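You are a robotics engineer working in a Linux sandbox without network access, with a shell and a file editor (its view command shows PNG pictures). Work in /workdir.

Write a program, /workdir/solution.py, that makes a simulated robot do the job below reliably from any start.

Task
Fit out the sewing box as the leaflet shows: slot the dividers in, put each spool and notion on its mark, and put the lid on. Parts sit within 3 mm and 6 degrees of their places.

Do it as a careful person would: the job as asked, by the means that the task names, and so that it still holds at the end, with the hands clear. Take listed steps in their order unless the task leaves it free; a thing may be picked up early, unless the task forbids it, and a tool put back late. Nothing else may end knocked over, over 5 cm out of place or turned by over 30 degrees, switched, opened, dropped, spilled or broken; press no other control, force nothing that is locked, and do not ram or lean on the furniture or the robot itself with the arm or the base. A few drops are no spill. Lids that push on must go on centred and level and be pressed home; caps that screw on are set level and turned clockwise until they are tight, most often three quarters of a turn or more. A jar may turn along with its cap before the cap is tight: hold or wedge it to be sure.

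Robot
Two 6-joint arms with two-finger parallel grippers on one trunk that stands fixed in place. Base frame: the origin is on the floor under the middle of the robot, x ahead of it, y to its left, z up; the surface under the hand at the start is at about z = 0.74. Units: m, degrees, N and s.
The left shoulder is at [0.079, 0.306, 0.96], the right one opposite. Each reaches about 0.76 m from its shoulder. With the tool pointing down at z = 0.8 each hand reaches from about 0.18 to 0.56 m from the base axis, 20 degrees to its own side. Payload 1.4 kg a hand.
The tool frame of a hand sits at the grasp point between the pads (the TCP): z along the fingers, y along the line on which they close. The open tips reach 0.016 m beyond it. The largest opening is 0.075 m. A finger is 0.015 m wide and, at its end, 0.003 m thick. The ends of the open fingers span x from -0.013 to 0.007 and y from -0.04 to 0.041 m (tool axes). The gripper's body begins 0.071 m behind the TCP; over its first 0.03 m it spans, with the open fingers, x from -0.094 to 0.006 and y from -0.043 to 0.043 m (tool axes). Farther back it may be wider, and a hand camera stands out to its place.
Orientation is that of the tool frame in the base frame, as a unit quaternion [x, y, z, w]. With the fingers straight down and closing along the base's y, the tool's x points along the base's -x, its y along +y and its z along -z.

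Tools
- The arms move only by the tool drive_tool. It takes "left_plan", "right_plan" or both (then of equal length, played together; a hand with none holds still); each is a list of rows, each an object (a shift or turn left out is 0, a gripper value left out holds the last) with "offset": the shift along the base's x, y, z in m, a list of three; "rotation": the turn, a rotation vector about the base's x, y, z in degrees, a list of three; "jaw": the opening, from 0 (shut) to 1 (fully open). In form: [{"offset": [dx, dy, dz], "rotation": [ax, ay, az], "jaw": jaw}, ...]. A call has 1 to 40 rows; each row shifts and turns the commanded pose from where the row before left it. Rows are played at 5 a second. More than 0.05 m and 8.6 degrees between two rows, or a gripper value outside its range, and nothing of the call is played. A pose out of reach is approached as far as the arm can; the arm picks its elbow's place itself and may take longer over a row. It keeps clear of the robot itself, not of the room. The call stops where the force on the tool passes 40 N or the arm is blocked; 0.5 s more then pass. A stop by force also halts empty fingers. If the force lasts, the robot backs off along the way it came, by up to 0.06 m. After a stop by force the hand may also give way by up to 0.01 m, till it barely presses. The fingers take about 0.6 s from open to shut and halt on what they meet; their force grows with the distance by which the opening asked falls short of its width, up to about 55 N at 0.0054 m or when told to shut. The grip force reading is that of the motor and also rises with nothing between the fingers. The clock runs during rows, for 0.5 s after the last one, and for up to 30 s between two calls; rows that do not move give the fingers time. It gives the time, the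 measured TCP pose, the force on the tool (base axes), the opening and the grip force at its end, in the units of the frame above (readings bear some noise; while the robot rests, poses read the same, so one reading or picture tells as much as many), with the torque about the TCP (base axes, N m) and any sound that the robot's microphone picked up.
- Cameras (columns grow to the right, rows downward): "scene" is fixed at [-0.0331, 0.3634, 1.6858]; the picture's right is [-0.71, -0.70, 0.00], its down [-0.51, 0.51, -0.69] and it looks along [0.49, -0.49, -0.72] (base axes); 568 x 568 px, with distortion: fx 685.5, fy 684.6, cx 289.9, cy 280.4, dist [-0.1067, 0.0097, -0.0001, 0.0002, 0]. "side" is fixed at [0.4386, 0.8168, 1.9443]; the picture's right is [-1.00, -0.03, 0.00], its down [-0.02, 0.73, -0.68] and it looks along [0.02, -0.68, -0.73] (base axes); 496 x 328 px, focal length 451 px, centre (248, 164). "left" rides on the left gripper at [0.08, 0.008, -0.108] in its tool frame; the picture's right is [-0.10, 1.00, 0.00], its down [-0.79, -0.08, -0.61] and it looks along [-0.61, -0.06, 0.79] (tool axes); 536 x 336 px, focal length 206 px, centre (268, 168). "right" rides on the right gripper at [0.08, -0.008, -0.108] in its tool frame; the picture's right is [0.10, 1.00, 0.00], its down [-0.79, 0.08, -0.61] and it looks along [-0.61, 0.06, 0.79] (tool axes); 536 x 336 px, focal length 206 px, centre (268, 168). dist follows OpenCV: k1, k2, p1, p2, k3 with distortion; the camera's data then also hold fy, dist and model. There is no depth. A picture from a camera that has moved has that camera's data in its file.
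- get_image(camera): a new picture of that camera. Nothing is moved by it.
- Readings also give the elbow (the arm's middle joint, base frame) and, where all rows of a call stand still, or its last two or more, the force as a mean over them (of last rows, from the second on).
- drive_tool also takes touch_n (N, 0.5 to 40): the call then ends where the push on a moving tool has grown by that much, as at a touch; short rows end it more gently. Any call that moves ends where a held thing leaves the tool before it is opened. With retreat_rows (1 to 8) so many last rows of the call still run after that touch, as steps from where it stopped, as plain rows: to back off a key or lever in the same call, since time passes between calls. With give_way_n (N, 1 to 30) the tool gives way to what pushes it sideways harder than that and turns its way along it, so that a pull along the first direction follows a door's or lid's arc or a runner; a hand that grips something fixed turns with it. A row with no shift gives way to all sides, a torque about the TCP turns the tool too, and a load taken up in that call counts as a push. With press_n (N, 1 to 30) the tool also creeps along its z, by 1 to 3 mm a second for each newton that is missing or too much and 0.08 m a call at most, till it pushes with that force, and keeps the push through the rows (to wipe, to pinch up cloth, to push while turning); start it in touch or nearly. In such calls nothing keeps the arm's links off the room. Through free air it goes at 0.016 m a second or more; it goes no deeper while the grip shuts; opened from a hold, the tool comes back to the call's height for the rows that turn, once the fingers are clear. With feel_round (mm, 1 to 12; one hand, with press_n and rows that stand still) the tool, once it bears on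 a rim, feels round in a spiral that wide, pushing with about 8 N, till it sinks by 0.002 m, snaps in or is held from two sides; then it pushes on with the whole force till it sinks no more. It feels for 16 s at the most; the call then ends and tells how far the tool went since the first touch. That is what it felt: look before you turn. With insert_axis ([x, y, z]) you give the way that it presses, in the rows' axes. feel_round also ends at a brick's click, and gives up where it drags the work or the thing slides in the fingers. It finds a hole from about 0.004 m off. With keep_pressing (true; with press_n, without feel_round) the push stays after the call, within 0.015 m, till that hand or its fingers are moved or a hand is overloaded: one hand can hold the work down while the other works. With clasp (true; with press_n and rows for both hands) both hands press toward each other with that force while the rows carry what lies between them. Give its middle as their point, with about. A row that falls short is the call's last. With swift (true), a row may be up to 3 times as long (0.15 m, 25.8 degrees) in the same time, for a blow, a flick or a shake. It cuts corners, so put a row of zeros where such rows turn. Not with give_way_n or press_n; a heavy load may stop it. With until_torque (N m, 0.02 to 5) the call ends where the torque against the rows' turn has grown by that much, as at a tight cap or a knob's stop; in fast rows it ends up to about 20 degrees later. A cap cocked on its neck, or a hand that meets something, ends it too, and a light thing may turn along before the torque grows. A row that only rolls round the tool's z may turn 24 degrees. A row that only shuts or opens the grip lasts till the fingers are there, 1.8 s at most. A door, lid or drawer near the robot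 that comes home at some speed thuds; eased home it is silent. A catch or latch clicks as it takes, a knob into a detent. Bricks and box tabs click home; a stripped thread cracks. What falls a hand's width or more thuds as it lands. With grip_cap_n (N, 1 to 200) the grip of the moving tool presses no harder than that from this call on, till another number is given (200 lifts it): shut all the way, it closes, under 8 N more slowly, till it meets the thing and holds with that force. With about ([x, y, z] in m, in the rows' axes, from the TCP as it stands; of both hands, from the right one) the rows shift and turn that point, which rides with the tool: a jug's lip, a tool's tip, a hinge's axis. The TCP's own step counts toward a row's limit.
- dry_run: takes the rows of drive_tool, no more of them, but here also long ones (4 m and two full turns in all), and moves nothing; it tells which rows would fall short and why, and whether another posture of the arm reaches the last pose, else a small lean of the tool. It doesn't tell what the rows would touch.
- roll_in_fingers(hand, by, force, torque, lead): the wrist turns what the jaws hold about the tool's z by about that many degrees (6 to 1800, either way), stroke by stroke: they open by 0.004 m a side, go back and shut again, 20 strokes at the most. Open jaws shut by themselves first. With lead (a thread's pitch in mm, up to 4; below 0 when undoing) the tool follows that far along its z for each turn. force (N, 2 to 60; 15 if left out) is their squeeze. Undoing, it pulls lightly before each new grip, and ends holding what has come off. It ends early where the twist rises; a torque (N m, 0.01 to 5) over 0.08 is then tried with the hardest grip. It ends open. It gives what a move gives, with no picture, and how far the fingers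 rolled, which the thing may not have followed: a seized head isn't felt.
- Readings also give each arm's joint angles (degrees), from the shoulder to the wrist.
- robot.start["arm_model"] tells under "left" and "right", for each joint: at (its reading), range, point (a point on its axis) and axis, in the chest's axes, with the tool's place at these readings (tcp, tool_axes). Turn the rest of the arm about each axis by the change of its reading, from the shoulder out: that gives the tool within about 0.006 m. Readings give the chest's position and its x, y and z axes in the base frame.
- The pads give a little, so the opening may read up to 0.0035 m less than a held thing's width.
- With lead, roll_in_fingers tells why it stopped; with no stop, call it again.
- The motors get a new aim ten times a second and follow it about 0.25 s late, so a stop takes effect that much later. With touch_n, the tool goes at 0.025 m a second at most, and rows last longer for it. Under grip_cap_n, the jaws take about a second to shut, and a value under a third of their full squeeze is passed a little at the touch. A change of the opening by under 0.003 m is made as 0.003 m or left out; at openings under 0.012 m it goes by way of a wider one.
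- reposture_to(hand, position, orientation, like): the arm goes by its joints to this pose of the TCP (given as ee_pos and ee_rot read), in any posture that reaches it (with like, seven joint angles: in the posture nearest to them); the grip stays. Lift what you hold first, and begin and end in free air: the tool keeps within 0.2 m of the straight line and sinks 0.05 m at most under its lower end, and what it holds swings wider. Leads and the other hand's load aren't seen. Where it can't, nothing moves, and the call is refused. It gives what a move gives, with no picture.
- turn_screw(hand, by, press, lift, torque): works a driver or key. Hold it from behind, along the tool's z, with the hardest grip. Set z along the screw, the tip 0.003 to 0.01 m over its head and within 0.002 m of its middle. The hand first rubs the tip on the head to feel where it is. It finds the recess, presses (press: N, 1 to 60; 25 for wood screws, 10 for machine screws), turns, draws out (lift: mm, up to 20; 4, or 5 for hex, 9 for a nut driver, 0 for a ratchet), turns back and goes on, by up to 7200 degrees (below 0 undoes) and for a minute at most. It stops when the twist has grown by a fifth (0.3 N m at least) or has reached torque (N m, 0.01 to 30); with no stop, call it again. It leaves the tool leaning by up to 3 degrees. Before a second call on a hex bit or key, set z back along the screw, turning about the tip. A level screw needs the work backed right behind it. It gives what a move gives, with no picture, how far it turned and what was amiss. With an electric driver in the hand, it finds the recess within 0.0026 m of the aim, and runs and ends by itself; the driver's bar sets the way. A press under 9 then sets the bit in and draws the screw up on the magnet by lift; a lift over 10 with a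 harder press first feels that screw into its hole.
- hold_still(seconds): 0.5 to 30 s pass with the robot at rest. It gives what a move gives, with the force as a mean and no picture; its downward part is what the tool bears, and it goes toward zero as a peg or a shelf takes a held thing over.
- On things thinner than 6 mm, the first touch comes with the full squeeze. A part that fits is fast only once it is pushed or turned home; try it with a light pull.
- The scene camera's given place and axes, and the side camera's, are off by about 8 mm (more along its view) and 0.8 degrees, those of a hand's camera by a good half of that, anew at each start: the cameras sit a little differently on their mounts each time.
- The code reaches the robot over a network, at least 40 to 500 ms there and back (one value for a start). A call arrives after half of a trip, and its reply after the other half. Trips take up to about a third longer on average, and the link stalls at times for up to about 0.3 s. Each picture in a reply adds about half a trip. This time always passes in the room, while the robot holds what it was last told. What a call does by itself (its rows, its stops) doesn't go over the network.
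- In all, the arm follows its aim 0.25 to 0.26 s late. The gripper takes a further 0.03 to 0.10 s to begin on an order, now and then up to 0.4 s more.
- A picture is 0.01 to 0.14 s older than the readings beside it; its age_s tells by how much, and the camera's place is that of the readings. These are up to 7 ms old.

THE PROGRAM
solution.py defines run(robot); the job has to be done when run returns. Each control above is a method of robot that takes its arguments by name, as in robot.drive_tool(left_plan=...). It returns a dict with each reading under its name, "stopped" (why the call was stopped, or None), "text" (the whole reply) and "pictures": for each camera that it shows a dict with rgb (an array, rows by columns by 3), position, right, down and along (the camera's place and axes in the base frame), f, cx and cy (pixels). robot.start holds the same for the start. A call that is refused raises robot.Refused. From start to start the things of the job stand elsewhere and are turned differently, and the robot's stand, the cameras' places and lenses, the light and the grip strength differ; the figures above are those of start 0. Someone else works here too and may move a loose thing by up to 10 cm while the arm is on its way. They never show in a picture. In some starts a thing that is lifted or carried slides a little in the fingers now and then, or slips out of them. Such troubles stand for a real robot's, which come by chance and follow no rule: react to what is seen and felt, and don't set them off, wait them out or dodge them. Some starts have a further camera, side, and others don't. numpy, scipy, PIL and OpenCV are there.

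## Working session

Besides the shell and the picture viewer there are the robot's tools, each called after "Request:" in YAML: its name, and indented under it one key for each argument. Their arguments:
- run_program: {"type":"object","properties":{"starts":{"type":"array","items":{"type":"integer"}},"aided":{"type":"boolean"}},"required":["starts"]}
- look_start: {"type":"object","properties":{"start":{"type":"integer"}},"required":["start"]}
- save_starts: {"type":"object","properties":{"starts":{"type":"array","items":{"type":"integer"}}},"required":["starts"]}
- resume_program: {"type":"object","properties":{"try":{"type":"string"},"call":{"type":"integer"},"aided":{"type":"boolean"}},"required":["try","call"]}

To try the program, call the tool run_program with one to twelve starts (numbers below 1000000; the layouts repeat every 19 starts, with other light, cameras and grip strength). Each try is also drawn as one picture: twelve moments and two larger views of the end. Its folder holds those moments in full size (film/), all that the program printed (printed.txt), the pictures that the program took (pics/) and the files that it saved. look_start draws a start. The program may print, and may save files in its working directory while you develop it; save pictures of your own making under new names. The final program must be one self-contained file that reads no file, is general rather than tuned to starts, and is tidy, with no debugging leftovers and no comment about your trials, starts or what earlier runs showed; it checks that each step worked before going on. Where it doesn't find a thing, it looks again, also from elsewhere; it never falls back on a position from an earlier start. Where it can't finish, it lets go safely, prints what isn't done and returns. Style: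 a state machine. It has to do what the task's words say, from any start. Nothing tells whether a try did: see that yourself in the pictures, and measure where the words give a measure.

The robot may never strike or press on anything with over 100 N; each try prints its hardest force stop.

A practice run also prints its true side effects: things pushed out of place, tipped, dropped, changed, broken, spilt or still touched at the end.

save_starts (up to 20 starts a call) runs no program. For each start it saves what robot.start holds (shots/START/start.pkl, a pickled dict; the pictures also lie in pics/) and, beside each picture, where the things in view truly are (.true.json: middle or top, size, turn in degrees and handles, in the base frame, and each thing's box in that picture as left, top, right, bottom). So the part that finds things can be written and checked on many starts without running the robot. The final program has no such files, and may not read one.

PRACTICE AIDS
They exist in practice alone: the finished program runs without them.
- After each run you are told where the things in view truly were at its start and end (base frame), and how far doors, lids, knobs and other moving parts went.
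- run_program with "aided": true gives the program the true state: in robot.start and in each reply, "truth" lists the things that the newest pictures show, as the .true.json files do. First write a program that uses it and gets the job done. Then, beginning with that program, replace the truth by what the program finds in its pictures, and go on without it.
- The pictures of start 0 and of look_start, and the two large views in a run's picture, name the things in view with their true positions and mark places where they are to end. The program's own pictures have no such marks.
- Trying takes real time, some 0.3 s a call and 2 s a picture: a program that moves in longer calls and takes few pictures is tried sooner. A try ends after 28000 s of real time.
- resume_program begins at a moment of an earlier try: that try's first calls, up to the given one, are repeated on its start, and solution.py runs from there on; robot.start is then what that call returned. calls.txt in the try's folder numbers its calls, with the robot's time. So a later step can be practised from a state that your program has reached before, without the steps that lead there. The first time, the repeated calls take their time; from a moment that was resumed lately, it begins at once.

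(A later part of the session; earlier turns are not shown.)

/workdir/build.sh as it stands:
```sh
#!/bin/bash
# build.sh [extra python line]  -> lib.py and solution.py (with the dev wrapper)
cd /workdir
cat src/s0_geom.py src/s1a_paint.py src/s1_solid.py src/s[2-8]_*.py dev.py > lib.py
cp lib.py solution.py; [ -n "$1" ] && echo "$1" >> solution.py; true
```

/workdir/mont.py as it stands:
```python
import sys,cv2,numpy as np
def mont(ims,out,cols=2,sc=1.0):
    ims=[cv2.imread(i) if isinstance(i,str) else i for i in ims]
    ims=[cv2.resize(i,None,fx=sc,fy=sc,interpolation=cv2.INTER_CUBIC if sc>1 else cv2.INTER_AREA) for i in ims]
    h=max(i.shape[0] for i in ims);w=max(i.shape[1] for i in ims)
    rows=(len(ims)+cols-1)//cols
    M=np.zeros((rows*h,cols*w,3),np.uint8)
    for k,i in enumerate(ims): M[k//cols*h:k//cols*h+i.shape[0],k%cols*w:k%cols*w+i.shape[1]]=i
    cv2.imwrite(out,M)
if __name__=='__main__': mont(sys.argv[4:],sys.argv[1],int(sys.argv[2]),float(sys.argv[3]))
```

```bash
cd /workdir; cat src/s6_scene.py src/s7_plan.py
```

```text
# ------------------------------------------------------------------- scene

WORKPLACE = np.array([[170.0, -700.0], [730.0, 410.0]])


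def turns(count, tip=0.0, span=360):
    """Orientations tipped about y and then turned evenly about the vertical."""
    return [about(2, k * span / count * DEG) @ about(1, tip * DEG) for k in range(count)]


class Scene:
    """The things of the job, and the ways to find them and to keep track of them."""

    def __init__(self, rig, belief):
        self.rig, self.belief = rig, belief
        stands, topples = turns(1), turns(16, 90) + turns(1, 180)
        flats = [turn @ about(0, np.pi / 2) for turn in turns(36)]
        self.board = Thing('board', BOARD, belief)
        self.box = Thing('box', BOX, belief, 'liner walnut', turns(36))
        self.lid = Thing('lid', LID, belief, 'patch walnut', turns(18, span=180))
        self.rack = Thing('rack', FULL_RACK, belief, 'beech', turns(36))
        self.dividers = [Thing(name, solid, belief, 'beech', flats) for name, solid in (
            ('long divider', LONG_DIVIDER), ('first short divider', SHORT_DIVIDER),
            ('second short divider', SHORT_DIVIDER))]
        self.spools = {colour: Thing(colour + ' spool', spool(colour), belief, colour,
                                     stands + turns(8, 90, 180)) for colour in PEG_X}
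        self.needles = Thing('needle case', NEEDLE_CASE, belief, 'purple', stands + topples)
        self.thimble = Thing('thimble', THIMBLE, belief, 'brass', stands + topples)
        self.tin = Thing('pin tin', TIN, belief, 'green', stands + topples)
        self.tape = Thing('measuring tape', TAPE, belief, 'tape', stands + turns(8, 90, 180))
        self.cushion = Thing('pincushion', CUSHION, belief, 'red', stands + topples)
        self.small = [self.cushion, self.tin, self.tape, *self.spools.values(), self.needles,
                      self.thimble]
        self.all = [self.board, self.box, self.lid, self.rack, *self.dividers, *self.small]
        self.fingers = [(arm, k) for arm in rig.arms for k in (0, 1)]

    def known(self):
        return [thing for thing in self.all if thing.local is not None
                and (not isinstance(thing.holder, Thing) or thing.holder.local is not None)]

    def ground(self, points):
        """Height of the table, or of the flat thing on it, under each point."""
        heights = np.full(len(points), TABLE)
        for thing, level in ((self.board, 8), (self.box, FLOOR)):
            if thing.local is not None and thing.holder is None:
                inside = (abs(carry(inverse(thing.local), points)[:, :2]) < thing.solid.high[:2]).all(1)
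                heights[inside] = np.maximum(heights[inside], thing.local[2, 3] + level)
        return heights

    def rested(self, solid, place, turn):
        """The pose of a solid that is let down with its middle over a place."""
        pose = frame((*place[:2], TABLE), turn) @ frame(-solid.middle)
        points = carry(pose, solid.points)
        return shifted(pose, UP * (self.ground(points) - points[:, 2]).max())

    def edge_near(self, place, reach):
        """The outward direction of the board's edge, if it is within reach of a place."""
        local = carry(inverse(self.board.local), np.r_[place[:2], TABLE])[:2]
        beyond = abs(local) - BOARD.high[:2]
        axis = beyond.argmax()
        if abs(beyond[axis]) < reach:
            return self.board.local[:3, axis] * np.sign(local[axis])
        return None

    def find_board(self, views):
        """Calibrate both arms on the board's edges; gives the share of them that was found."""
        green = []
        for view in views:
            pixels = view.grid(4)
            tones = tone(view.rgb[pixels[:, 1], pixels[:, 0]])
            pixels = pixels[(tones[:, 1] < -0.2) & (tones[:, 2] < -0.05) & (tones[:, 2] > tones[:, 1])]
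            green.append(view.on_level(pixels[view.rays(pixels)[:, 2] < -0.6], TABLE + 8))
        green = np.vstack(green)
        if len(green) < 100:
            return 0.0
        middle = np.percentile(green[:, 0], 3) + BOARD.high[0], np.percentile(green[:, 1], [0.5, 99.5]).mean()
        self.board.put(flat(*middle, TABLE), (30, 40, 0.1), (0.02, 0.02, 2))
        return fit(self.belief, views, [self.board], [self.board, *self.fingers],
                   (60, 45, 30, 20, 12, 7, 4, 2), (0.8, 0.2))[self.board][1]

    def hints(self, thing, views, count=4):
        """The places where the pictures show most of a thing's colour unexplained."""
        cells = np.mgrid[WORKPLACE[0, 0]:WORKPLACE[1, 0]:5, WORKPLACE[0, 1]:WORKPLACE[1, 1]:5]
        points = np.dstack([*cells, np.full_like(cells[0], TABLE + 22)])
        paints = np.array([PAINTS.index(paint) for paint in thing.paints.split()])[:, None, None]
        votes, voters = 0, 0.5
        for view in views:
            gain, seen = view.gain(points, (TONE_UP[paints] + TONE_SIDE[paints]) / 2, paints, 15)
            votes, voters = votes + np.maximum(gain.max(0) - 0.5, 0), voters + seen
        votes = cv2.GaussianBlur(votes / voters, (0, 0), thing.solid.radius / 15,
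                                 borderType=cv2.BORDER_CONSTANT)
        places = []
        while len(places) < count and votes.max() > 0.04:
            places.append(points[np.unravel_index(votes.argmax(), votes.shape)])
            votes[np.linalg.norm(points - places[-1], axis=2) < thing.solid.radius + 15] = 0
        return places

    def sweep(self, solid, pose, views, span, steps):
        """Slide a pose over a grid; gives the best gain, its share per point, and the pose."""
        shifts = np.mgrid[-steps:steps + 1, -steps:steps + 1, 0:1].reshape(3, -1).T * span / max(steps, 1)
        total, count = 0, 10
        for view in views:
            points, tones, paints = view.template(solid, pose, 9 if steps > 3 else 18)
            gain, seen = view.gain(points + shifts[:, None], tones, paints, 10)
            total, count = total + gain.sum(1), count + seen.sum(1)
        best = total.argmax()
        return total[best], total[best] / count[best], shifted(pose, shifts[best])

    def guesses(self, thing, place, views):
        """The likeliest resting poses of a thing near a place."""
        solid, rests = thing.solid, list(thing.rests)
        outward = self.edge_near(place, solid.radius + 5)
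        if thing in self.small and outward is not None:
            rests += [rotation(np.cross(UP, outward) * lean * DEG) for lean in (13, 22)]
        span = 8 + 0.4 * solid.radius
        found = sorted((self.sweep(solid, self.rested(solid, place, turn), views, span, 6)
                        for turn in rests), key=lambda guess: -guess[0])
        poses = []
        for total, _, pose in found:
            if total > 0.6 * found[0][0] > 0 and len(poses) < 4 and all(
                    np.linalg.norm(rotvec(pose[:3, :3].T @ other[:3, :3])) > 35 * DEG for other in poses):
                poses.append(pose)
        return [max((self.sweep(solid, self.rested(solid, carry(pose, solid.middle),
                                                   about(2, yaw * DEG) @ pose[:3, :3]), views, span / 5, 3)
                     for yaw in (-6, -3, 0, 3, 6)), key=lambda guess: guess[0])[2] for pose in poses]

    def settle(self, thing, pose):
        """Start a thing's estimate from a pose in which it should be at rest."""
        points = carry(pose, thing.solid.points)
        heights = self.ground(np.vstack([points + (x, y, 0) for x in (-4, 4) for y in (-4, 4)]))
        if thing in self.small and np.ptp(heights) > 2:
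            thing.put(pose, (4, 4, 2), (6, 6, 10))
        elif thing in self.small:
            thing.put(pose, (4, 4, 0.4), (1, 1, 10))
        else:
            thing.put(pose, (4, 4, 1), (1.5, 1.5, 5))

    def locate(self, thing, views, places=None):
        """Search pictures for a thing, near some places or wherever its colour shows."""
        thing.local = thing.holder = None
        others = self.known()
        for view in views:
            view.stage(others)
            view.balance()
        before, trials = self.belief.snapshot(), []
        for place in self.hints(thing, views) if places is None else places:
            near = [view for view in views if view.within(view.project(place[None]), 8)[0]]
            near = sorted(near, key=lambda view: np.linalg.norm(view.pose[:3, 3] - place))[:4]
            for pose in self.guesses(thing, place, near) if near else []:
                copies = [copy.copy(view) for view in near]
                self.settle(thing, pose)
                count, share = fit(self.belief, copies, others + [thing], [thing], (6, 4, 3, 2))[thing]
                total, gain, _ = self.sweep(thing.solid, thing.local, near, 0, 0)
                LOG.fine('   ', thing.name, place, thing.centre(), '%.0f' % (lean_of(thing.local) / DEG), np.array([count, share, total, gain]))  # DEV
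                if count > 8 and gain > 0 and share + 0.3 * min(gain, 1) > 0.75:
                    trials.append((total * share ** 2 / len(near), thing.local))
                self.belief.restore(before)
        if trials:
            self.settle(thing, max(trials, key=lambda trial: trial[0])[1])
        return bool(trials)

    def find_all(self, views):
        """Search pictures for all things that are not yet known."""
        for thing in (self.box, self.lid, self.rack, *self.small):
            if thing.local is None and self.locate(thing, views) and thing is self.rack:
                self.rack.solid = RACK
                for divider, y in zip(self.dividers, RACK_ROWS):
                    divider.put(self.rack.local @ frame((0, y, 4)), (3, 1, 0.5), (1.5, 0.5, 1), self.rack)
        return fit(self.belief, views, self.known(), self.known() + self.fingers, (5, 3, 2))

    def look(self, arms, focus=()):
        """Take pictures and update what they show; things in focus that have gone are sought."""
        views = [self.rig.picture(arm) for arm in arms]
        known, before = self.known(), self.belief.snapshot()
        quality = fit(self.belief, views, known, known + self.fingers, (8, 5, 3, 2))
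        gone = [thing for thing in known[1:] if quality[thing][0] > 10
                and quality[thing][1] < (0.42 if thing in focus else 0.2)]
        LOG('     look', [(t.name, int(quality[t][0]), round(float(quality[t][1]), 2)) for t in known if t in gone or t in focus])  # DEV
        if gone:
            self.belief.restore(before)
            for view in views:
                view.wobble = np.zeros(6)
            still = [thing for thing in known if thing not in gone]
            fit(self.belief, views, still, still + self.fingers, (8, 5, 3, 2))
            for thing in gone:
                if not self.follow(thing, views) and (thing in focus or thing.holder is None):
                    self.relocate(thing, views)
        return views

    def follow(self, thing, views):
        """Try whether a thing has only shifted a little."""
        before = self.belief.snapshot()
        for reaches in ((10, 7, 5, 3, 2), (20, 14, 10, 7, 5, 3, 2)):
            thing.loosen(6, 6)
            count, share = fit(self.belief, [copy.copy(view) for view in views], self.known(),
                               [thing], reaches)[thing]
            LOG('     follow', thing.name, int(count), round(share, 2))  # DEV
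            if count > 10 and share > 0.55:
                return True
            self.belief.restore(before)
        return False

    def relocate(self, thing, views):
        """Seek a thing that is not where it was; one in a hand or the rack keeps its pose."""
        if not isinstance(thing.holder, Arm) and thing is not self.rack and self.locate(thing, views):
            fit(self.belief, views, self.known(), [thing], (4, 3, 2))


# ---------------------------------------------------------------- planning

# A way to hold a thing: the tool's pose in its frame, the width between the pads, a cost.
Grip = namedtuple('Grip', 'pose width cost')
# A thing's place in the box, how far above it the thing begins to enter, how
# exactly (x, y) it must then be lined up, and the grip force it can take.
Seat = namedtuple('Seat', 'pose mouth tolerance force')
# One move of a thing: `goals` are poses with costs, in the box's frame for a final move.
Move = namedtuple('Move', 'thing arm grip opening goals final')


def grips_at(place, heading, width, tilts, depths=(6,), cost=0.0):
    """Grips round a point of a thing, which lies `depths` beyond the TCP."""
    return [Grip(tool_pose(place, heading * DEG, tilt * DEG) @ frame((0, 0, -depth)), width,
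                 cost + (min(abs(tilt - 8), abs(abs(tilt) - 90)) / 45) ** 2 + (depth - 6) / 12)
            for tilt in tilts for depth in depths]


def spins(count):
    return [frame(turn=turn) for turn in turns(count)]


class Planner:
    """Chooses which hand moves a thing, with which grip, and where to."""

    def __init__(self, scene):
        self.scene, self.arms = scene, scene.rig.arms
        self.station = None
        long, first, second = scene.dividers
        self.seats = {
            long: Seat(flat(0, 0, FLOOR), 27.5, (1.0, 0.45), 200),
            first: Seat(flat(-CROSS_X, 0, FLOOR, np.pi / 2), 27.5, (1.0, 0.45), 200),
            second: Seat(flat(CROSS_X, 0, FLOOR, np.pi / 2), 27.5, (1.0, 0.45), 200),
            **{thing: Seat(flat(PEG_X[colour], ROW_Y, FLOOR), 30, (0.8, 0.8), 25)
               for colour, thing in scene.spools.items()},
            scene.needles: Seat(flat(NEEDLES_X, ROW_Y, FLOOR), 19.5, (0.6, 0.6), 20),
            scene.thimble: Seat(flat(THIMBLE_X, ROW_Y, FLOOR), 20, (1.0, 1.0), 15),
            scene.tin: Seat(flat(71.3, -33.5, FLOOR), 28, (1.5, 1.5), 20),
            scene.tape: Seat(flat(0, -33.5, FLOOR), 28, (1.5, 1.5), 20),
            scene.cushion: Seat(flat(-71.3, -33.5, FLOOR), 28, (1.5, 1.5), 15),
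            scene.lid: Seat(flat(0, 0, SHOULDER), LIP - SHOULDER, (0.5, 0.5), 200)}
        # Height and diameter at which the round things are held.
        self.waists = {**dict.fromkeys(scene.spools.values(), (37, 28.8)),
                       scene.needles: (38, 16.4), scene.thimble: (14.5, 16), scene.tin: (35, 39),
                       scene.tape: (14, 37.4), scene.cushion: (23, 46)}

    # -- grips and poses

    def grips(self, thing):
        """The ways to hold a thing that stands, up to its symmetry."""
        scene, tilts = self.scene, (8, 18, 28, 36, 44)
        if thing is scene.box:
            walls = [((109 * s, y, 23), 90 * t, abs(y) / 60 + 0.3)
                     for s in (-1, 1) for t in (-1, 1) for y in (-40, -28, 28, 40)]
            walls += [((x, 69 * s, 23), 90 + 90 * t, abs(x) / 60)
                      for s in (-1, 1) for t in (-1, 1) for x in (-65, 0, 65)]
            return [grip for place, heading, cost in walls
                    for grip in grips_at(place, heading, 8, tilts, cost=cost)]
        if thing is scene.lid:
            return [grip for heading in range(0, 180, 15)
                    for grip in grips_at((0, 0, 49), heading, 23.4, (0, *tilts))]
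        if thing in scene.dividers:
            return [grip for x in (-55, -42, -34, -26, -15, 0, 26, 34) if abs(x) < thing.solid.high[0] - 15
                    for grip in grips_at((x, 0, 24), 0, 4, tilts, cost=(x / 60) ** 2)]
        height, width = self.waists[thing]
        return grips_at((0, 0, height), 0, width, (0, 10, 20, 30, 40), (6, 10))

    def symmetries(self, thing):
        return spins(24 if thing in self.scene.small else 1 if thing is self.scene.box else 2)

    def reversible(self, thing):
        return thing is self.scene.tape or thing in self.scene.spools.values()

    def sources(self, thing):
        """The poses that the thing may be taken to have, in its own frame."""
        if thing not in self.scene.small:
            return self.symmetries(thing)
        ends = [np.eye(4)] + [frame((0, 0, thing.solid.high[2]), about(0, np.pi))] * self.reversible(thing)
        level = [end @ flat(0, 0, 0, np.arctan2(*(thing.pose() @ end)[2, 1::-1])) for end in ends]
        return [pose @ spin for pose in level for spin in spins(24)]

    def lean(self, thing):
        lean = lean_of(thing.pose())
        return min(lean, np.pi - lean) if self.reversible(thing) else lean

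    # -- what is in the way

    def clearance(self, arm, tool, width, obstacles, most=6.0):
        """The least gap between the hand and anything near it."""
        for k, (solid, pose) in enumerate(arm.gripper(tool, width)):
            spare = 0 if k < 2 else 3
            points = carry(pose, solid.points)
            gap = min(most + spare, (points[:, 2] - self.scene.ground(points)).min() + (2.5 if k < 2 else 0))
            for other, place in obstacles:
                gap = gap_between(solid, pose, other, place, gap) if gap > spare else gap
            most = gap - spare
        return most

    def obstacles(self, without=()):
        return [(TRUNK, np.eye(4))] + [(thing.solid, thing.pose()) for thing in self.scene.known()[1:]
                                      if thing not in without]

    def best_pose(self, arm, options, grip, load, widths, obstacles, limit=np.inf):
        """The cheapest of (pose of the thing, cost): its cost, number and the jaws' width."""
        ranked = []
        for number, (pose, cost) in enumerate(options):
            tool = pose @ grip
            if tool[2, 2] < -0.6 and cost < limit:
                cost += arm.strain(tool) / 2
                if cost < limit:
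                    ranked.append((cost + arm.strain(lifted(tool, load)) / 2, number, tool))
        best = (limit, None, None)
        for cost, number, tool in sorted(ranked, key=lambda entry: entry[0]):
            for width in widths:
                if cost < best[0]:
                    gap = self.clearance(arm, tool, width, obstacles)
                    total = cost + 3 * (1 - gap / 6) ** 2 if gap > 0.7 else np.inf
                    best = (total, number, width) if total < best[0] else best
        return best

    def in_base(self, goals, final):
        base = self.scene.box.pose() if final else np.eye(4)
        return [(base @ pose, cost) for pose, cost in goals]

    def transfer(self, thing, grips, goals, final=False, ignore=()):
        """The best Move of a thing to one of some goals, or None."""
        sources = self.sources(thing)
        starts = [(thing.pose() @ pose, 0.0) for pose in sources]
        around, ahead = self.obstacles(ignore), self.obstacles((thing, *ignore))
        limit, best = np.inf, None
        for grip, arm in itertools.product(sorted(grips, key=lambda grip: grip.cost), self.arms):
            load = carry(inverse(grip.pose), thing.solid.points[::3])
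            widths = [min(grip.width + extra, FULL_OPEN) for extra in (16, 9)]
            first, source, opening = self.best_pose(arm, starts, grip.pose, load, widths, around,
                                                    limit - grip.cost)
            if source is not None:
                second, goal, _ = self.best_pose(arm, self.in_base(goals, final), grip.pose, load,
                                                 [grip.width + 5], ahead, limit - grip.cost - first)
                if goal is not None:
                    limit = grip.cost + first + second
                    best = Move(thing, arm, grip._replace(pose=sources[source] @ grip.pose), opening,
                                [(pose @ inverse(sources[source]), cost) for pose, cost in goals], final)
        LOG('   plan', thing.name, 'final' if final else 'spot', '%.2f' % limit, best and (best.arm.name, best.opening, best.grip.pose[:3, 3], round(np.arccos(-best.grip.pose[2, 2]) / DEG)))  # DEV
        return best and (limit, best)

    def goal_for(self, move):
        """The goal that suits the way the thing now sits in the hand, or None."""
        thing, grip = move.thing, inverse(move.thing.local)
        load = carry(thing.local, thing.solid.points[::3])
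        _, number, _ = self.best_pose(move.arm, self.in_base(move.goals, move.final), grip, load,
                                      [move.grip.width + 3], self.obstacles([thing]))
        return None if number is None else move.goals[number][0]

    # -- free places

    def is_level(self, solid, pose, margin=10):
        points = carry(pose, solid.points[::3])
        points = np.vstack([points + (x, y, 0) for x in (-margin, margin) for y in (-margin, margin)])
        return np.ptp(self.scene.ground(points)) < 2 and points[:, 0].min() > 185

    def room(self, thing, pose, most=50.0):
        """The gap between a thing at a pose and the others, the box's station included."""
        box = self.scene.box
        for other in self.scene.known()[1:]:
            if other is not thing:
                solid = BOX_SPACE if other is box else other.solid
                most = gap_between(thing.solid, pose, solid, other.pose(), most)
        if self.station is not None:
            most = gap_between(thing.solid, pose, BOX_SPACE, self.station, most)
        return most

    def spots(self, thing, orientations, count=6):
        """Free resting poses within easy reach, with costs; `orientations` gives them per place."""
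        centre, goals, taken = thing.centre()[:2], [], []
        places = np.mgrid[225:530:20, -560:370:20].reshape(2, -1).T
        reach = np.min([np.linalg.norm(places - arm.shoulder[:2], axis=1) for arm in self.arms], 0)
        costs = np.linalg.norm(places - centre, axis=1) / 400 + (np.maximum(abs(reach - 320), 60) - 60) / 80
        for least in (40, 22):
            for k in costs.argsort():
                if len(taken) == count or costs[k] > 2.5:
                    break
                if all(np.linalg.norm(places[k] - other) > 55 for other in taken):
                    poses = [self.scene.rested(thing.solid, places[k], turn) for turn in orientations(places[k])]
                    tested = poses[:1] if len(poses) == 12 and thing in self.scene.small else poses
                    free = [pose for pose in tested
                            if self.is_level(thing.solid, pose) and self.room(thing, pose) > least]
                    if free:
                        taken.append(places[k])
                        goals += [(pose, costs[k] + (least < 40)) for pose in (free if tested is poses else poses)]
        return goals

    def standing_spots(self, thing):
        return self.spots(thing, lambda place: turns(12))

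    def lying_spots(self, thing):
        """Poses lying with the top toward the nearer shoulder, ready to be stood up."""
        def orientations(place):
            x, y = min((arm.shoulder[:2] - place for arm in self.arms), key=np.linalg.norm)
            return [about(2, np.arctan2(y, x) + yaw * DEG) @ about(1, np.pi / 2) @ about(2, spin)
                    for yaw in (-25, 0, 25) for spin in (0, np.pi)]
        return self.spots(thing, orientations)

    # -- routes

    def step_for(self, thing, final, ignore=()):
        """The next move that brings a thing toward its seat, or just out of the way."""
        if thing in self.scene.small and self.lean(thing) > 45 * DEG:
            height, width = self.waists[thing]
            middle = (0, 0, thing.solid.middle[2])
            upright = grips_at((0, 0, height), 0, width, (-40, -45, -50), (6, 10, 13))
            across = grips_at(middle, 0, width, (90, -90, 70, -70, 135, -135), (6, 10, 12))
            endwise = [Grip(frame(middle, about(1, np.pi / 2) @ about(2, turn)) @ frame((0, 0, -depth)),
                            thing.solid.high[2], 0.6 + depth / 20)
                       for turn in (-np.pi / 2, np.pi / 2) for depth in (6, 11)]
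            options = [(0, upright, self.standing_spots), (2.5, across + endwise, self.lying_spots)]
        else:
            seat = lambda _: [(self.seats[thing].pose @ spin, 0.0) for spin in self.symmetries(thing)]
            options = [(0, self.grips(thing), seat)] if final else []
            if thing not in self.scene.dividers:
                options.append((2.5, self.grips(thing), self.standing_spots))
        limit, best = np.inf, None
        for extra, grips, goals in options:
            if limit > extra + 1:
                found = self.transfer(thing, grips, goals(thing), final and goals is options[0][2]
                                      and self.lean(thing) <= 45 * DEG, ignore)
                if found and found[0] + extra < limit:
                    limit, best = found[0] + extra, found[1]
        return best

    def choose_station(self):
        """Where the box can stand within reach of both hands, with the least to clear away."""
        scene, best = self.scene, np.inf
        for x, y in itertools.product(range(280, 345, 10), range(-60, 61, 15)):
            pose = flat(x, y, TABLE, np.pi / 2)
            cost = abs(x - 315) / 60 + (y / 50) ** 2 + len(self.in_station(pose))
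            if cost < best and self.is_level(BOX_SPACE, pose, 12):
                best, self.station = cost, pose

    def in_station(self, pose):
        return [thing for thing in (*self.scene.small, self.scene.lid, *self.scene.dividers)
                if thing.local is not None and thing.holder is None
                and gap_between(BOX_SPACE, pose, thing.solid, thing.pose()) < 18]

    def box_is_handy(self):
        pose = self.scene.box.pose()
        return (250 < pose[0, 3] < 375 and abs(pose[1, 3]) < 100 and lean_of(pose) < 1.5 * DEG
                and abs(pose[0, 0]) < 0.6)

    def box_move(self, ignore=()):
        goals = [(self.station @ flat(0, 0, 0, yaw * DEG), abs(wrap(2 * yaw * DEG)))
                 for yaw in (0, 180)]
        found = self.transfer(self.scene.box, self.grips(self.scene.box), goals, ignore=ignore)
        return found and found[1]

    def move_for(self, thing):
        """The next move for a thing: its own, or that of something in its way."""
        scene = self.scene
        if thing is scene.box:
            if self.station is None:
                self.choose_station()
            for other in self.in_station(self.station):
                move = self.step_for(other, False)
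                if move:
                    return move
        plan = self.box_move if thing is scene.box else lambda ignore=(): self.step_for(thing, True, ignore)
        move = plan()
        if move is None:
            loose = [other for other in scene.small if other is not thing and other.local is not None
                     and other.holder is None]
            for other in sorted(loose, key=lambda other: np.linalg.norm(other.centre() - thing.centre()))[:3]:
                if plan([other]) and (move := self.step_for(other, False)):
                    break
        return move

    def viewpoint(self, arm, target, worker, tool):
        """A pose from which an idle hand's camera sees a point from the side."""
        obstacles = worker.gripper(tool, 40) + [(TRUNK, np.eye(4))]
        if worker.held is not None:
            obstacles.append((worker.held.solid, tool @ worker.held.local))
        across = unit((tool @ worker.mount)[:2, 3] - target[:2])
        ranked = []
        for x, y, heading, tilt in itertools.product(range(240, 470, 45), (120, 160, 200, 240, 280),
                                                     range(-150, 151, 30), (15, 30)):
            pose = lifted(tool_pose((x, target[1] + y * arm.side, TABLE), heading * DEG, tilt * DEG))
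            camera = pose @ arm.mount
            right, down, ahead = carry(inverse(camera), target)
            if ahead > 0 and abs(right) < 0.7 * ahead and -0.55 < down / ahead < 0.05:
                sight = camera[:3, 3] - target
                ranked.append((np.linalg.norm(sight) / 150 + abs(unit(sight[:2]) @ across) / 3
                               + unit(sight)[2] + down / ahead + arm.strain(pose), pose))
        for cost, pose in sorted(ranked, key=lambda entry: entry[0]):
            if cost < np.inf and self.clearance(arm, pose, FULL_OPEN, obstacles, 45) >= 45:
                return pose
        return None
```

```bash
cd /workdir; cat src/s8_job.py; cat t_plan.py; cat rerun.py; cat ds.py
```

```text
# --------------------------------------------------------------------- job

# Pairs of poses (x, y, z, heading, tilt), left and right, that overlook the workplace.
SURVEY = [((300, 60, 950, 0, 8), (300, -380, 950, 0, 8)),
          ((450, 80, 930, 0, 25), (380, -330, 900, 50, 15)),
          ((380, 150, 900, 50, 15), (460, -450, 930, -15, 25)),
          ((440, 290, 930, 0, 25), (460, -150, 930, 0, 25)),
          ((360, 300, 900, -55, 15), (380, -200, 900, -55, 15)),
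          ((300, 320, 950, 0, 8), (300, -130, 950, 0, 8))]
SECOND_LOOK = [((270, 230, 930, 0, -12), (270, -470, 930, -20, -12)),
               ((290, 0, 930, -35, -10), (400, -500, 920, -45, 15)),
               ((400, 300, 920, 40, 10), (270, -230, 930, 0, -12)),
               ((480, 150, 910, -45, 25), (480, -330, 910, 0, 25))]
MOST_MOVES = 9


class State(enum.Enum):
    SURVEY, CHOOSE, SEARCH, APPROACH, GRASP, CARRY, SET_DOWN, INSERT, RELEASE, CHECK, DROPPED, \
        PRESS, FINISH, DONE = range(14)


class Job:
    """The state machine: each state is a method that returns the next state."""

    def __init__(self, robot):
        belief = Belief()
        self.rig = Rig(robot, belief)
        self.scene = Scene(self.rig, belief)
        self.planner = Planner(self.scene)
        self.todo = list(self.planner.seats)
        self.given_up = []
        self.attempts, self.searches = Counter(), Counter()
        self.move = self.goal = self.wanted = None
        self.reviewed = False

    def run(self):
        state = State.SURVEY
        while state is not State.DONE:
            LOG.state(self, state)  # DEV
            state = getattr(self, state.name.lower())()

    # -- helpers

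    def overlook(self, poses, widths):
        """Take both hands to a pair of poses and take their pictures."""
        goals = {arm: tool_pose(pose[:3], pose[3] * DEG, pose[4] * DEG)
                 for arm, pose in zip(self.rig.arms, poses)}
        self.rig.travel(goals, dict.fromkeys(goals, widths))
        return [self.rig.picture(arm) for arm in self.rig.arms]

    def has_load(self):
        return self.move.arm.width > self.held_width - min(3.0, self.held_width / 2)

    def goal_pose(self):
        return self.scene.box.pose() @ self.goal if self.move.final else self.goal

    def steer_load(self, height, speed=12.0):
        """Bring the held thing to a height above its goal."""
        tool = raised(self.goal_pose(), height) @ inverse(self.move.thing.local)
        return self.rig.steer(self.move.arm, tool, speed)

    def offsets(self, thing, goal):
        """How far the ends or the middle of a thing's foot are from their places at a goal."""
        if thing in self.scene.small:
            foot = [carry(inverse(goal), carry(goal, thing.solid.middle) * (1, 1, 0) + goal[2, 3] * UP)]
        else:
            foot = np.array([(-1, -1, 0), (-1, 1, 0), (1, -1, 0), (1, 1, 0)]) * thing.solid.high
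        offsets = carry(thing.pose(), np.array(foot)) - carry(goal, np.array(foot))
        return offsets @ about(2, yaw_of(goal))

    def watch(self):
        """Look at the held thing and the box; false if either is lost."""
        thing, box = self.move.thing, self.scene.box
        thing.loosen(0.3, 0.3)
        self.scene.look(self.watchers, (thing, box) if self.move.final else (thing,))
        return self.has_load() and (box.local is not None or not self.move.final)

    def misfit(self, thing):
        """A seated thing's greatest shift (mm) and turn (degrees) from its place in the box."""
        seat = self.planner.seats[thing].pose
        pose = inverse(self.scene.box.pose() @ seat) @ thing.pose()
        shift = np.linalg.norm(carry(pose, thing.solid.middle) - thing.solid.middle)
        lean = lean_of(pose)
        if self.planner.reversible(thing):
            lean = min(lean, np.pi - lean)
        yaw = 0 if thing in self.scene.small else abs(wrap(2 * yaw_of(pose))) / 2
        return shift, max(lean, yaw) / DEG

    def is_seated(self, thing):
        if thing not in self.scene.known() or self.scene.box.local is None:
            return False
        shift, turn = self.misfit(thing)
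        LOG('   misfit', thing.name, '%.1f mm %.1f deg' % (shift, turn), (inverse(self.scene.box.pose() @ self.planner.seats[thing].pose) @ thing.pose())[:3, 3])  # DEV
        if thing in self.scene.small:
            return shift < 2.3 and turn < 5
        return shift < 1.6 and turn < 1.2

    # -- states

    def survey(self):
        """Calibrate the arms on the board and find all things."""
        views = []
        for number, poses in enumerate(SURVEY):
            views += self.overlook(poses, 0 if number % 2 else FULL_OPEN)
        if self.scene.find_board(views) < 0.35:
            print('The project board was not found.')
            return State.FINISH
        self.scene.find_all(views)
        return State.CHOOSE

    def choose(self):
        """Decide on the next move."""
        scene, planner = self.scene, self.planner
        missing = [thing for thing in (scene.box, *self.todo) if thing.local is None]
        self.wanted = [thing for thing in missing if self.searches[thing] < 3]
        if self.wanted:
            return State.SEARCH
        if scene.box in missing or scene.box in self.given_up:
            return State.FINISH
        self.given_up += missing
        self.todo = [thing for thing in self.todo if thing not in self.given_up]
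        if not self.todo or self.todo == [scene.lid] and self.given_up:
            return State.FINISH
        if planner.box_is_handy():
            planner.station, thing = None, self.todo[0]
        else:
            thing = scene.box
        self.attempts[thing] += 1
        allowed = MOST_MOVES * (3 if thing is scene.box else 1)
        self.move = planner.move_for(thing) if self.attempts[thing] <= allowed else None
        if self.move is None:
            self.given_up.append(thing)
            return State.CHOOSE
        return State.APPROACH

    def search(self):
        """Look over the whole workplace for the things that are lost."""
        scene, views = self.scene, []
        self.searches.update(self.wanted)
        for arm in self.rig.arms:
            self.rig.go_home(arm)
        for tour in (SURVEY, SECOND_LOOK):
            for poses in tour:
                views += self.overlook(poses, FULL_OPEN)
            fit(scene.belief, views, scene.known(), scene.known() + scene.fingers, (6, 4, 2))
            for thing in self.wanted:
                if thing.local is None:
                    scene.relocate(thing, views)
            if all(thing.local is not None for thing in self.wanted):
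                break
        return State.CHOOSE

    def approach(self):
        """Bring the open hand round the thing, looking on the way down."""
        thing, arm, grip, opening = self.move[:4]
        planned = thing.pose()
        self.rig.go_home(self.rig.other(arm))
        if not self.rig.travel({arm: raised(planned @ grip.pose, 55)}, {arm: opening}):
            return State.CHOOSE
        for height in (22, 0, None):
            thing.loosen((1, 1, 0), (0, 0, 1))
            self.scene.look([arm], [thing])
            if thing not in self.scene.known() or abs(thing.pose() - planned)[:3, :3].max() > 0.25 \
                    or np.linalg.norm(thing.pose()[:3, 3] - planned[:3, 3]) > 12:
                self.rig.steer(arm, lifted(arm.pose()), 25)
                return State.CHOOSE
            if height is not None:
                self.rig.steer(arm, raised(thing.pose() @ grip.pose, height))
        return State.GRASP

    def grasp(self):
        """Close the hand, lift the thing and see how it sits."""
        thing, arm, grip, opening = self.move[:4]
        miss = (thing.pose() @ grip.pose)[:3, 3] - arm.pose()[:3, 3]
        LOG('   grasp miss', miss)  # DEV
        if np.linalg.norm(miss) > 1.5:
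            self.rig.steer(arm, thing.pose() @ grip.pose)
        seat = self.planner.seats.get(thing)
        self.rig.jaws(arm, 0, seat.force if seat else 200)
        self.held_width = arm.width
        LOG('   width', arm.width, grip.width, self.rig.reply[arm.name + '_grip_force'])  # DEV
        if not max(grip.width - 6, 1.5) < arm.width < grip.width + 3:
            self.rig.jaws(arm, opening)
            self.rig.steer(arm, lifted(arm.pose()), 25)
            thing.loosen((5, 5, 0.5), (2, 2, 10))
            return State.CHOOSE
        local = inverse(arm.pose()) @ thing.pose()
        local[1, 3] -= (local @ grip.pose)[1, 3]
        thing.put(arm.pose() @ local, (1.5, 0.5, 1.5), (1.5, 2, 2), arm)
        arm.held, self.watchers = thing, [arm]
        self.rig.steer(arm, lifted(arm.pose(), carry(local, thing.solid.points)), 15)
        if not self.has_load():
            return State.DROPPED
        self.scene.look([arm], [thing])
        return State.CARRY

    def carry(self):
        """Take the thing to above its goal."""
        thing, arm = self.move[:2]
        self.goal = self.planner.goal_for(self.move) if self.scene.box.local is not None else None
        if self.goal is None:
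            spots = self.planner.standing_spots(thing) + self.planner.lying_spots(thing)
            self.move = self.move._replace(goals=spots, final=False)
            self.goal = self.planner.goal_for(self.move)
            if self.goal is None:
                return State.FINISH
        height = 25 + (self.planner.seats[thing].mouth if self.move.final else 25)
        tool = self.goal_pose() @ inverse(thing.local)
        self.rig.travel({arm: raised(tool, height)}, speed=25)
        if not self.has_load():
            return State.DROPPED
        thing.loosen((1.5, 0.2, 1.5), (0.3, 2, 0.3))
        other = self.rig.other(arm)
        if self.move.final and thing not in self.scene.small and other not in self.watchers:
            pose = self.planner.viewpoint(other, self.goal_pose()[:3, 3] + 20 * UP, arm, tool)
            if pose is not None and self.rig.travel({other: pose}, {other: FULL_OPEN}):
                self.watchers = [arm, other]
        return State.INSERT if self.move.final else State.SET_DOWN

    def set_down(self):
        """Lower the thing onto a free spot."""
        for height in (12, -2):
            if not self.watch():
                return State.DROPPED
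            self.steer_load(height)
        if self.offsets(self.move.thing, self.goal)[:, 2].min() > 0:
            self.steer_load(-2)
        return State.RELEASE

    def insert(self):
        """Line the thing up with its seat and lower it in."""
        thing, box = self.move.thing, self.scene.box
        seat, planned = self.planner.seats[thing], box.pose()
        for attempt in range(6):
            for step in range(8):
                if not self.watch():
                    return State.CARRY if self.has_load() else State.DROPPED
                if np.linalg.norm(box.pose()[:3, 3] - planned[:3, 3]) > 15:
                    self.rig.go_home(self.rig.other(self.move.arm))
                    self.watchers = [self.move.arm]
                    return State.CARRY
                offsets = self.offsets(thing, self.goal_pose())
                LOG('   align', offsets[[0, -1]].ravel())  # DEV
                if (abs(offsets[:, :2]) < np.array(seat.tolerance) * (1 + step / 8)).all() \
                        and offsets[:, 2].max() < seat.mouth + 7:
                    break
                self.steer_load(seat.mouth + (4 if offsets[:, 2].min() < seat.mouth + 15 else 7))
            self.steer_load(seat.mouth - 8, 4)
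            LOG('   entered', self.offsets(thing, self.goal_pose())[[0, -1]].ravel(), self.move.arm.force)  # DEV
            box.loosen((1, 1, 0), (0, 0, 0.5))
            thing.loosen((1, 0.1, 1), (0.2, 2, 0.2))
            if not self.watch():
                return State.CARRY if self.has_load() else State.DROPPED
            LOG('   seen', self.offsets(thing, self.goal_pose())[[0, -1]].ravel())  # DEV
            if self.offsets(thing, self.goal_pose())[:, 2].max() < seat.mouth - 2.5:
                for height in (-2, -4):
                    self.steer_load(height, 6)
                    box.loosen((0.7, 0.7, 0), (0, 0, 0.3))
                    thing.loosen((0.5, 0.1, 0.5), (0.2, 1, 0.2))
                    self.watch()
                    LOG('   down', self.offsets(thing, self.goal_pose())[[0, -1]].ravel(), self.move.arm.force)  # DEV
                    if self.offsets(thing, self.goal_pose())[:, 2].mean() < 1.2:
                        return State.RELEASE
                if thing is self.scene.lid:
                    return State.RELEASE
            self.rig.relax(self.move.arm)
            self.steer_load(seat.mouth + 5)
            box.loosen((1, 1, 0), (0, 0, 0.5))
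        self.move = self.move._replace(goals=[])
        return State.CARRY

    def release(self):
        """Let go and draw the hand back."""
        thing, arm, grip = self.move[:3]
        self.rig.relax(arm)
        pose = thing.pose()
        self.rig.jaws(arm, grip.width + 6)
        arm.held = None
        if self.move.final:
            thing.put(pose, (1, 1, 1), (2, 2, 1), self.scene.box)
        else:
            self.scene.settle(thing, self.scene.rested(thing.solid, thing.centre(), self.goal[:3, :3]))
        self.rig.steer(arm, raised(arm.pose(), 15), 6)
        self.rig.play({arm: [raised(arm.aim, 12 * k) for k in (1, 2, 3)]}, rest=0)
        self.rig.jaws(arm, FULL_OPEN)
        return State.CHECK

    def check(self):
        """See where the thing has come to rest."""
        thing, arm = self.move[:2]
        self.scene.box.loosen((0.5, 0.5, 0), (0, 0, 0.3))
        self.scene.look(self.watchers, (thing, self.scene.box) if self.move.final else (thing,))
        if self.move.final and self.is_seated(thing):
            self.todo.remove(thing)
        elif self.move.final and thing is self.scene.lid and thing.local is not None:
            return State.PRESS
        return State.CHOOSE

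    def press(self):
        return State.FINISH

    def dropped(self):
        """The thing has left the hand: see where it went."""
        thing, arm = self.move[:2]
        print(f'The {thing.name} slipped out of the fingers.')
        arm.held = thing.holder = thing.local = None
        self.rig.relax(arm)
        self.rig.jaws(arm, FULL_OPEN)
        self.rig.steer(arm, lifted(arm.pose()), 25)
        self.scene.relocate(thing, self.scene.look(self.watchers))
        return State.CHOOSE

    def finish(self):
        """Leave the hands empty and clear, and tell what is not done."""
        for arm in self.rig.arms:
            self.rig.go_home(arm)
        undone = [thing.name for thing in self.planner.seats if thing in self.todo + self.given_up]
        print('Not done: ' + ', '.join(undone) if undone else 'The sewing box is fitted out and closed.')
        return State.DONE


def run(robot):
    Job(robot).run()
from ds import *
import sys,pickle,os
def scene_of(run):
    R=rp.Replay(run); job=Job(R); b=job.scene.belief; V=[]
    for name,k,r in R.all[1:]:
        if name=='get_image':
            arm=job.rig.left if k['camera']=='left' else job.rig.right; V.append(View(rp.unpack(r)['pictures'][arm.name],arm,job.rig.arms))
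            if len(V)==12: break
        else:
            for a in job.rig.arms: a.read(r)
    f=f'v/sc_{run}.pkl'
    if os.path.exists(f):
        d=pickle.load(open(f,'rb'))
        for a,(e,m) in zip(job.rig.arms,d[0]): a.errors,a.mount=e,m
        for t,T in zip(job.scene.all,d[1]): t.local=T
        job.scene.rack.solid=RACK
    else:
        job.scene.find_board(V); job.scene.find_all(V); pickle.dump(([(a.errors,a.mount) for a in job.rig.arms],[None if t.local is None else t.pose() for t in job.scene.all]),open(f,'wb'))
    return job
for run in sys.argv[1:]:
    job=scene_of(run); P=job.planner; sc=job.scene; print(run); t0=time.time()
    for n in range(45):
        if not job.todo: break
        if P.box_is_handy(): P.station=None; th=job.todo[0]
        else: th=sc.box
        if th.local is None: print('  missing',th.name); job.todo.pop(0); continue
        S.LOG.rec=S._Rec; t=time.time(); m=P.move_for(th)
        if m is None:
            print('  NONE',th.name,S.LOG.lines[-3:])
            if th is sc.box: break
            job.todo.pop(0); continue
        x=m.thing; tool=x.pose()@m.grip.pose; x.holder=m.arm; x.local=inverse(m.grip.pose); g=P.goal_for(m); x.holder=None; x.local=sc.box.pose()@g if m.final else g; T=x.local@m.grip.pose
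        ht=lambda T:'(%.0f,%.0f,%.0f h%.0f t%.0f)'%(*T[:3,3],np.arctan2(-T[0,1],T[1,1])/DEG,np.arcsin(np.clip(-T[2,0],-1,1))/DEG)
        print('  ',x.name[:11],m.arm.name[0],ht(tool),ht(T),'F' if m.final else '',[l.split()[-1 if 'None' in l else 0] and [w for w in l.split() if '.' in w or w=='inf'][0] for l in S.LOG.lines],'%.0fs'%(time.time()-t)); S.LOG.lines.clear()
        if m.final: job.todo.pop(0); x.put(x.local,1,1,sc.box)
"""replay solution.py offline on a recorded run, collecting the views"""
import sys,rp,types,numpy as np
def rerun(run,path='solution.py',hook=None):
    M=types.ModuleType('sol'); exec(compile(open(path).read(),path,'exec'),M.__dict__); V=[]
    p0=M.Rig.picture
    def pic(s,a): v=p0(s,a); V.append(v); return v
    M.Rig.picture=pic
    if hook: hook(M)
    try: M.run(rp.Replay(run))
    except rp.Done as e: print('replay:',e)
    return M,V
import lib as S, rp, time
from lib import *
from mont import mont
RUNS=['008_start2']+[f'009_start{i}' for i in (0,3,6,10,13,16,18)]
def views_of(run,n=None):
    R=rp.Replay(run); belief=Belief(); rig=Rig(R,belief); V=[]; truth={}
    for name,k,r in R.all[1:]:
        if name=='get_image':
            arm=rig.left if k['camera']=='left' else rig.right
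            v=View(rp.unpack(r)['pictures'][arm.name],arm,rig.arms); v.truth=r.get('truth'); V.append(v)
            if n and len(V)>=n: break
        else:
            for a in rig.arms: a.read(r)
    return belief,rig,V
def draw(v,sc=2,crop=None,gam=.75,txt=''):
    im=cv2.resize((255*(v.rgb[...,::-1]/255)**gam).astype(np.uint8),None,fx=sc,fy=sc,interpolation=cv2.INTER_CUBIC)
    for key,e in getattr(v,'matched',{}).items():
        if key not in v.placed: continue
        px=v.project(carry(v.placed[key][1],e['local']))
        for i,p in enumerate(px):
            c=(255,0,255) if e['weight'][i]==0 else (0,255,0) if abs(e['miss'][i])<.8 else (0,0,255)
            cv2.circle(im,tuple(((p+.5)*sc*16-8).astype(int)),14,c,-1,cv2.LINE_AA,4)
    if crop is not None: im=im[int(crop[1]*sc):int(crop[3]*sc),int(crop[0]*sc):int(crop[2]*sc)].copy()
    cv2.putText(im,txt,(4,14),0,.5,(0,0,255))
    return im
def guess_board(V):
    P=[]
    for v in V:
        px=v.grid(4); t=tone(v.rgb[px[:,1],px[:,0]]); px=px[(t[:,1]<-.22)&(t[:,2]<-.08)&(t[:,2]>t[:,1])]
        px=px[v.rays(px)[:,2]<-.6]; P.append(v.on_level(px,TABLE+8))
    P=np.vstack(P); a,b=np.percentile(P[:,1],[.5,99.5]); return flat(np.percentile(P[:,0],3)+155,(a+b)/2,TABLE)
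def calib(run,n=None):
    belief,rig,V=views_of(run,n); board=Thing('board',BOARD,belief); board.put(guess_board(V[:12]),(30,40,.1),(.02,.02,2)); g=board.local[:3,3].copy()
    keys=[board]+[(a,k) for a in rig.arms for k in (0,1)]
    q=fit(belief,V[:12],[board],keys,(60,45,30,20,12,7,4,2),wobble=(1.2,.3))
    return belief,rig,V,board,q,g
def main():
    for run in RUNS:
        t=time.time(); belief,rig,V,board,q,g=calib(run,12)
        tr=[x['centre'] for v in V for x in v.truth if x['name'].startswith('green')][0]
        print(run,g[:2],board.local[:2,3],tr[:2],'%.1f'%(yaw_of(board.local)/DEG),np.array([x[1] for x in q.values()]),'%.1fs'%(time.time()-t))
        for a in rig.arms: print('   ',a.errors[:9]/DEG,a.mount[:3,3],'wob',np.array([v.wobble*np.repeat([1,1/DEG],3) for v in V if v.arm is a]).std(0))
        if run==RUNS[0]: mont([draw(v,1) for v in V],'v/a.png',3)
KEY={'sewing box':'box','long divider':'long','short divider':'short','teal wooden spool':'teal','blue wooden spool':'blue','pink wooden spool':'pink','yellow wooden spool':'yellow','brass thimble':'thimble','needle case':'needles','red pincushion':'cushion','rolled measuring tape':'tape','safety pin tin':'tin','sewing box lid':'lid','green project board':'board','divider holder':'rack'}
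def solids():
    return dict(box=S.BOX,long=S.LONG_DIVIDER,short=S.SHORT_DIVIDER,thimble=S.THIMBLE,needles=S.NEEDLE_CASE,cushion=S.CUSHION,tape=S.TAPE,tin=S.TIN,lid=S.LID,board=S.BOARD,rack=S.RACK,**{c:spool(c) for c in PEG_X})
def truthset(run,n=None):
    belief,rig,V=views_of(run,n); T={}; sol=solids()
    for v in V:
        for t in v.truth or []:
            if t['name'] in KEY:
                k=KEY[t['name']]; T.setdefault(k,{})[tuple(t['centre'])]=t
    things=[]
    for k,ts in T.items():
        if len(ts)>1 and k!='short': continue
        for t in ts.values():
            if t['tilt']: continue
            th=Thing(k,sol[k],belief); c=1000*np.array(t['centre']); z=round(t['foot_top_z'][0]*1000)
            th.put(flat(c[0],c[1],z,(t['yaw']+(90 if k in('board','rack') else 0))*DEG),(.5,.5,.05),(.02,.02,.4)); things.append(th)
    cov=belief.cov.copy(); board=[t for t in things if t.name=='board']; fg=[(a,k) for a in rig.arms for k in (0,1)]
    fit(belief,V[:12],board,board+fg,(60,45,30,20,12,7,4),wobble=(1.2,.3))
    big=[t for t in things if t.name in('board','box','rack')]
    for rs in ((12,7),(5,3)):
        belief.cov=cov.copy(); fit(belief,V,things,things+fg,rs,wobble=(2,.5))
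    return dict(belief=belief,views=V,things=things,keys=things+fg,cov=cov,rig=rig,run=run)
def loadff(run,qmin=.5):
    import pickle
    belief,rig,V=views_of(run); d=pickle.load(open(f'v/ff_{run}.pkl','rb')); sol=solids(); things=[]
    for a,(e,m) in zip(rig.arms,d['arms']): a.errors,a.mount=e,m
    for n,T in d['things']:
        th=Thing(n,sol[n],belief); th.put(T,(.4,.4,.05),(.02,.02,.3)); things.append(th)
    for v,w in zip(V,d['w']): v.wobble=w; v.stage(things); v.balance()
    for a in rig.arms: belief.reset(a.slot,np.eye(21)*1e-12)
    return dict(belief=belief,views=[v for v,q in zip(V,d['Q']) if q>qmin],things=things,keys=things,cov=belief.cov.copy(),rig=rig,run=run)
def closest(sets,name,pt,n,size=40,out=400,gam=.7,front=None):
    c=[]
    for d in sets:
        for t in d['things']:
            if t.name!=name: continue
            for v in d['views']:
                for p in np.atleast_2d(pt):
                    P=carry(t.local,p[None].astype(float)); z=carry(inverse(v.pose),P)[0,2]; u=v.project(P); r=size*v.focal/max(z,1)/2
                    far=np.linalg.norm(P-v.pose[:3,3])
                    if z>30 and v.within(u,r).all() and v.trace(unit(P-v.pose[:3,3]))[0][0]>far-size*.55: c.append((z,len(c),v,u[0],r))
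    ims=[]
    for z,_,v,u,r in sorted(c)[:n]:
        sc=int(np.ceil(out/(2*r))); ims.append(cv2.resize(draw(v,sc,(int(u[0]-r),int(u[1]-r),int(u[0]+r),int(u[1]+r)),gam),(out,out),interpolation=cv2.INTER_AREA))
    return ims
```

```bash
cd /workdir; ./build.sh; python -c "import solution"; ls runs | tail -3
```

```text
009_start6
010_start0
011_start3
```

Request:
run_program:
  starts: [0]

```text
start 0: the program ran to its end; ended at 2130 s after 1249 calls; force stops 0; side effects: none; picture: runs/012_start0/film.png
truly, at the start (base frame, m): sewing box middle [0.622, -0.313, 0.766], turned 93.0 degrees; long divider middle [0.638, -0.04, 0.766], turned 0.0 degrees; short divider middle [0.638, 0.002, 0.766], turned 0.0 degrees; short divider middle [0.638, 0.044, 0.766], turned 0.0 degrees; teal wooden spool middle [0.452, -0.135, 0.77], turned 177.0 degrees; blue wooden spool middle [0.414, -0.019, 0.754], turned 90.0 degrees; pink wooden spool middle [0.515, 0.059, 0.77], turned -110.0 degrees; yellow wooden spool middle [0.328, -0.293, 0.762], turned 59.0 degrees; brass thimble middle [0.498, -0.097, 0.76], turned -151.0 degrees; needle case middle [0.408, -0.144, 0.763], turned 60.0 degrees; red pincushion middle [0.424, 0.06, 0.765], turned 82.0 degrees; rolled measuring tape middle [0.435, -0.303, 0.755], turned -90.0 degrees; safety pin tin middle [0.477, -0.492, 0.769], turned 65.0 degrees; sewing box lid middle [0.633, -0.528, 0.776], turned 0.0 degrees; caddy middle [0.51, 0.556, 0.771], turned -90.0 degrees; green project board middle [0.598, -0.228, 0.744], turned -90.0 degrees
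truly, at the end (base frame, m): sewing box middle [0.296, -0.003, 0.758], turned -90.0 degrees; long divider middle [0.296, -0.003, 0.76], turned 90.0 degrees; short divider middle [0.638, 0.001, 0.766], turned 0.0 degrees; short divider middle [0.638, 0.043, 0.766], turned 0.0 degrees; teal wooden spool middle [0.331, 0.084, 0.768], turned -120.0 degrees; blue wooden spool middle [0.331, 0.051, 0.768], turned 27.0 degrees; pink wooden spool middle [0.33, 0.013, 0.768], turned -176.0 degrees; yellow wooden spool middle [0.33, -0.02, 0.768], turned 103.0 degrees; brass thimble middle [0.33, -0.06, 0.758], turned -85.0 degrees; needle case middle [0.33, -0.09, 0.769], turned 109.0 degrees; red pincushion middle [0.264, 0.068, 0.767], turned 118.0 degrees; rolled measuring tape middle [0.306, -0.182, 0.749], turned -62.0 degrees; safety pin tin middle [0.26, -0.074, 0.767], turned 145.0 degrees; sewing box lid middle [0.633, -0.528, 0.776], turned 0.0 degrees; caddy middle [0.51, 0.556, 0.771], turned -90.0 degrees; green project board middle [0.598, -0.228, 0.744], turned -90.0 degrees
Not done: first short divider, second short divider, measuring tape, lid
```

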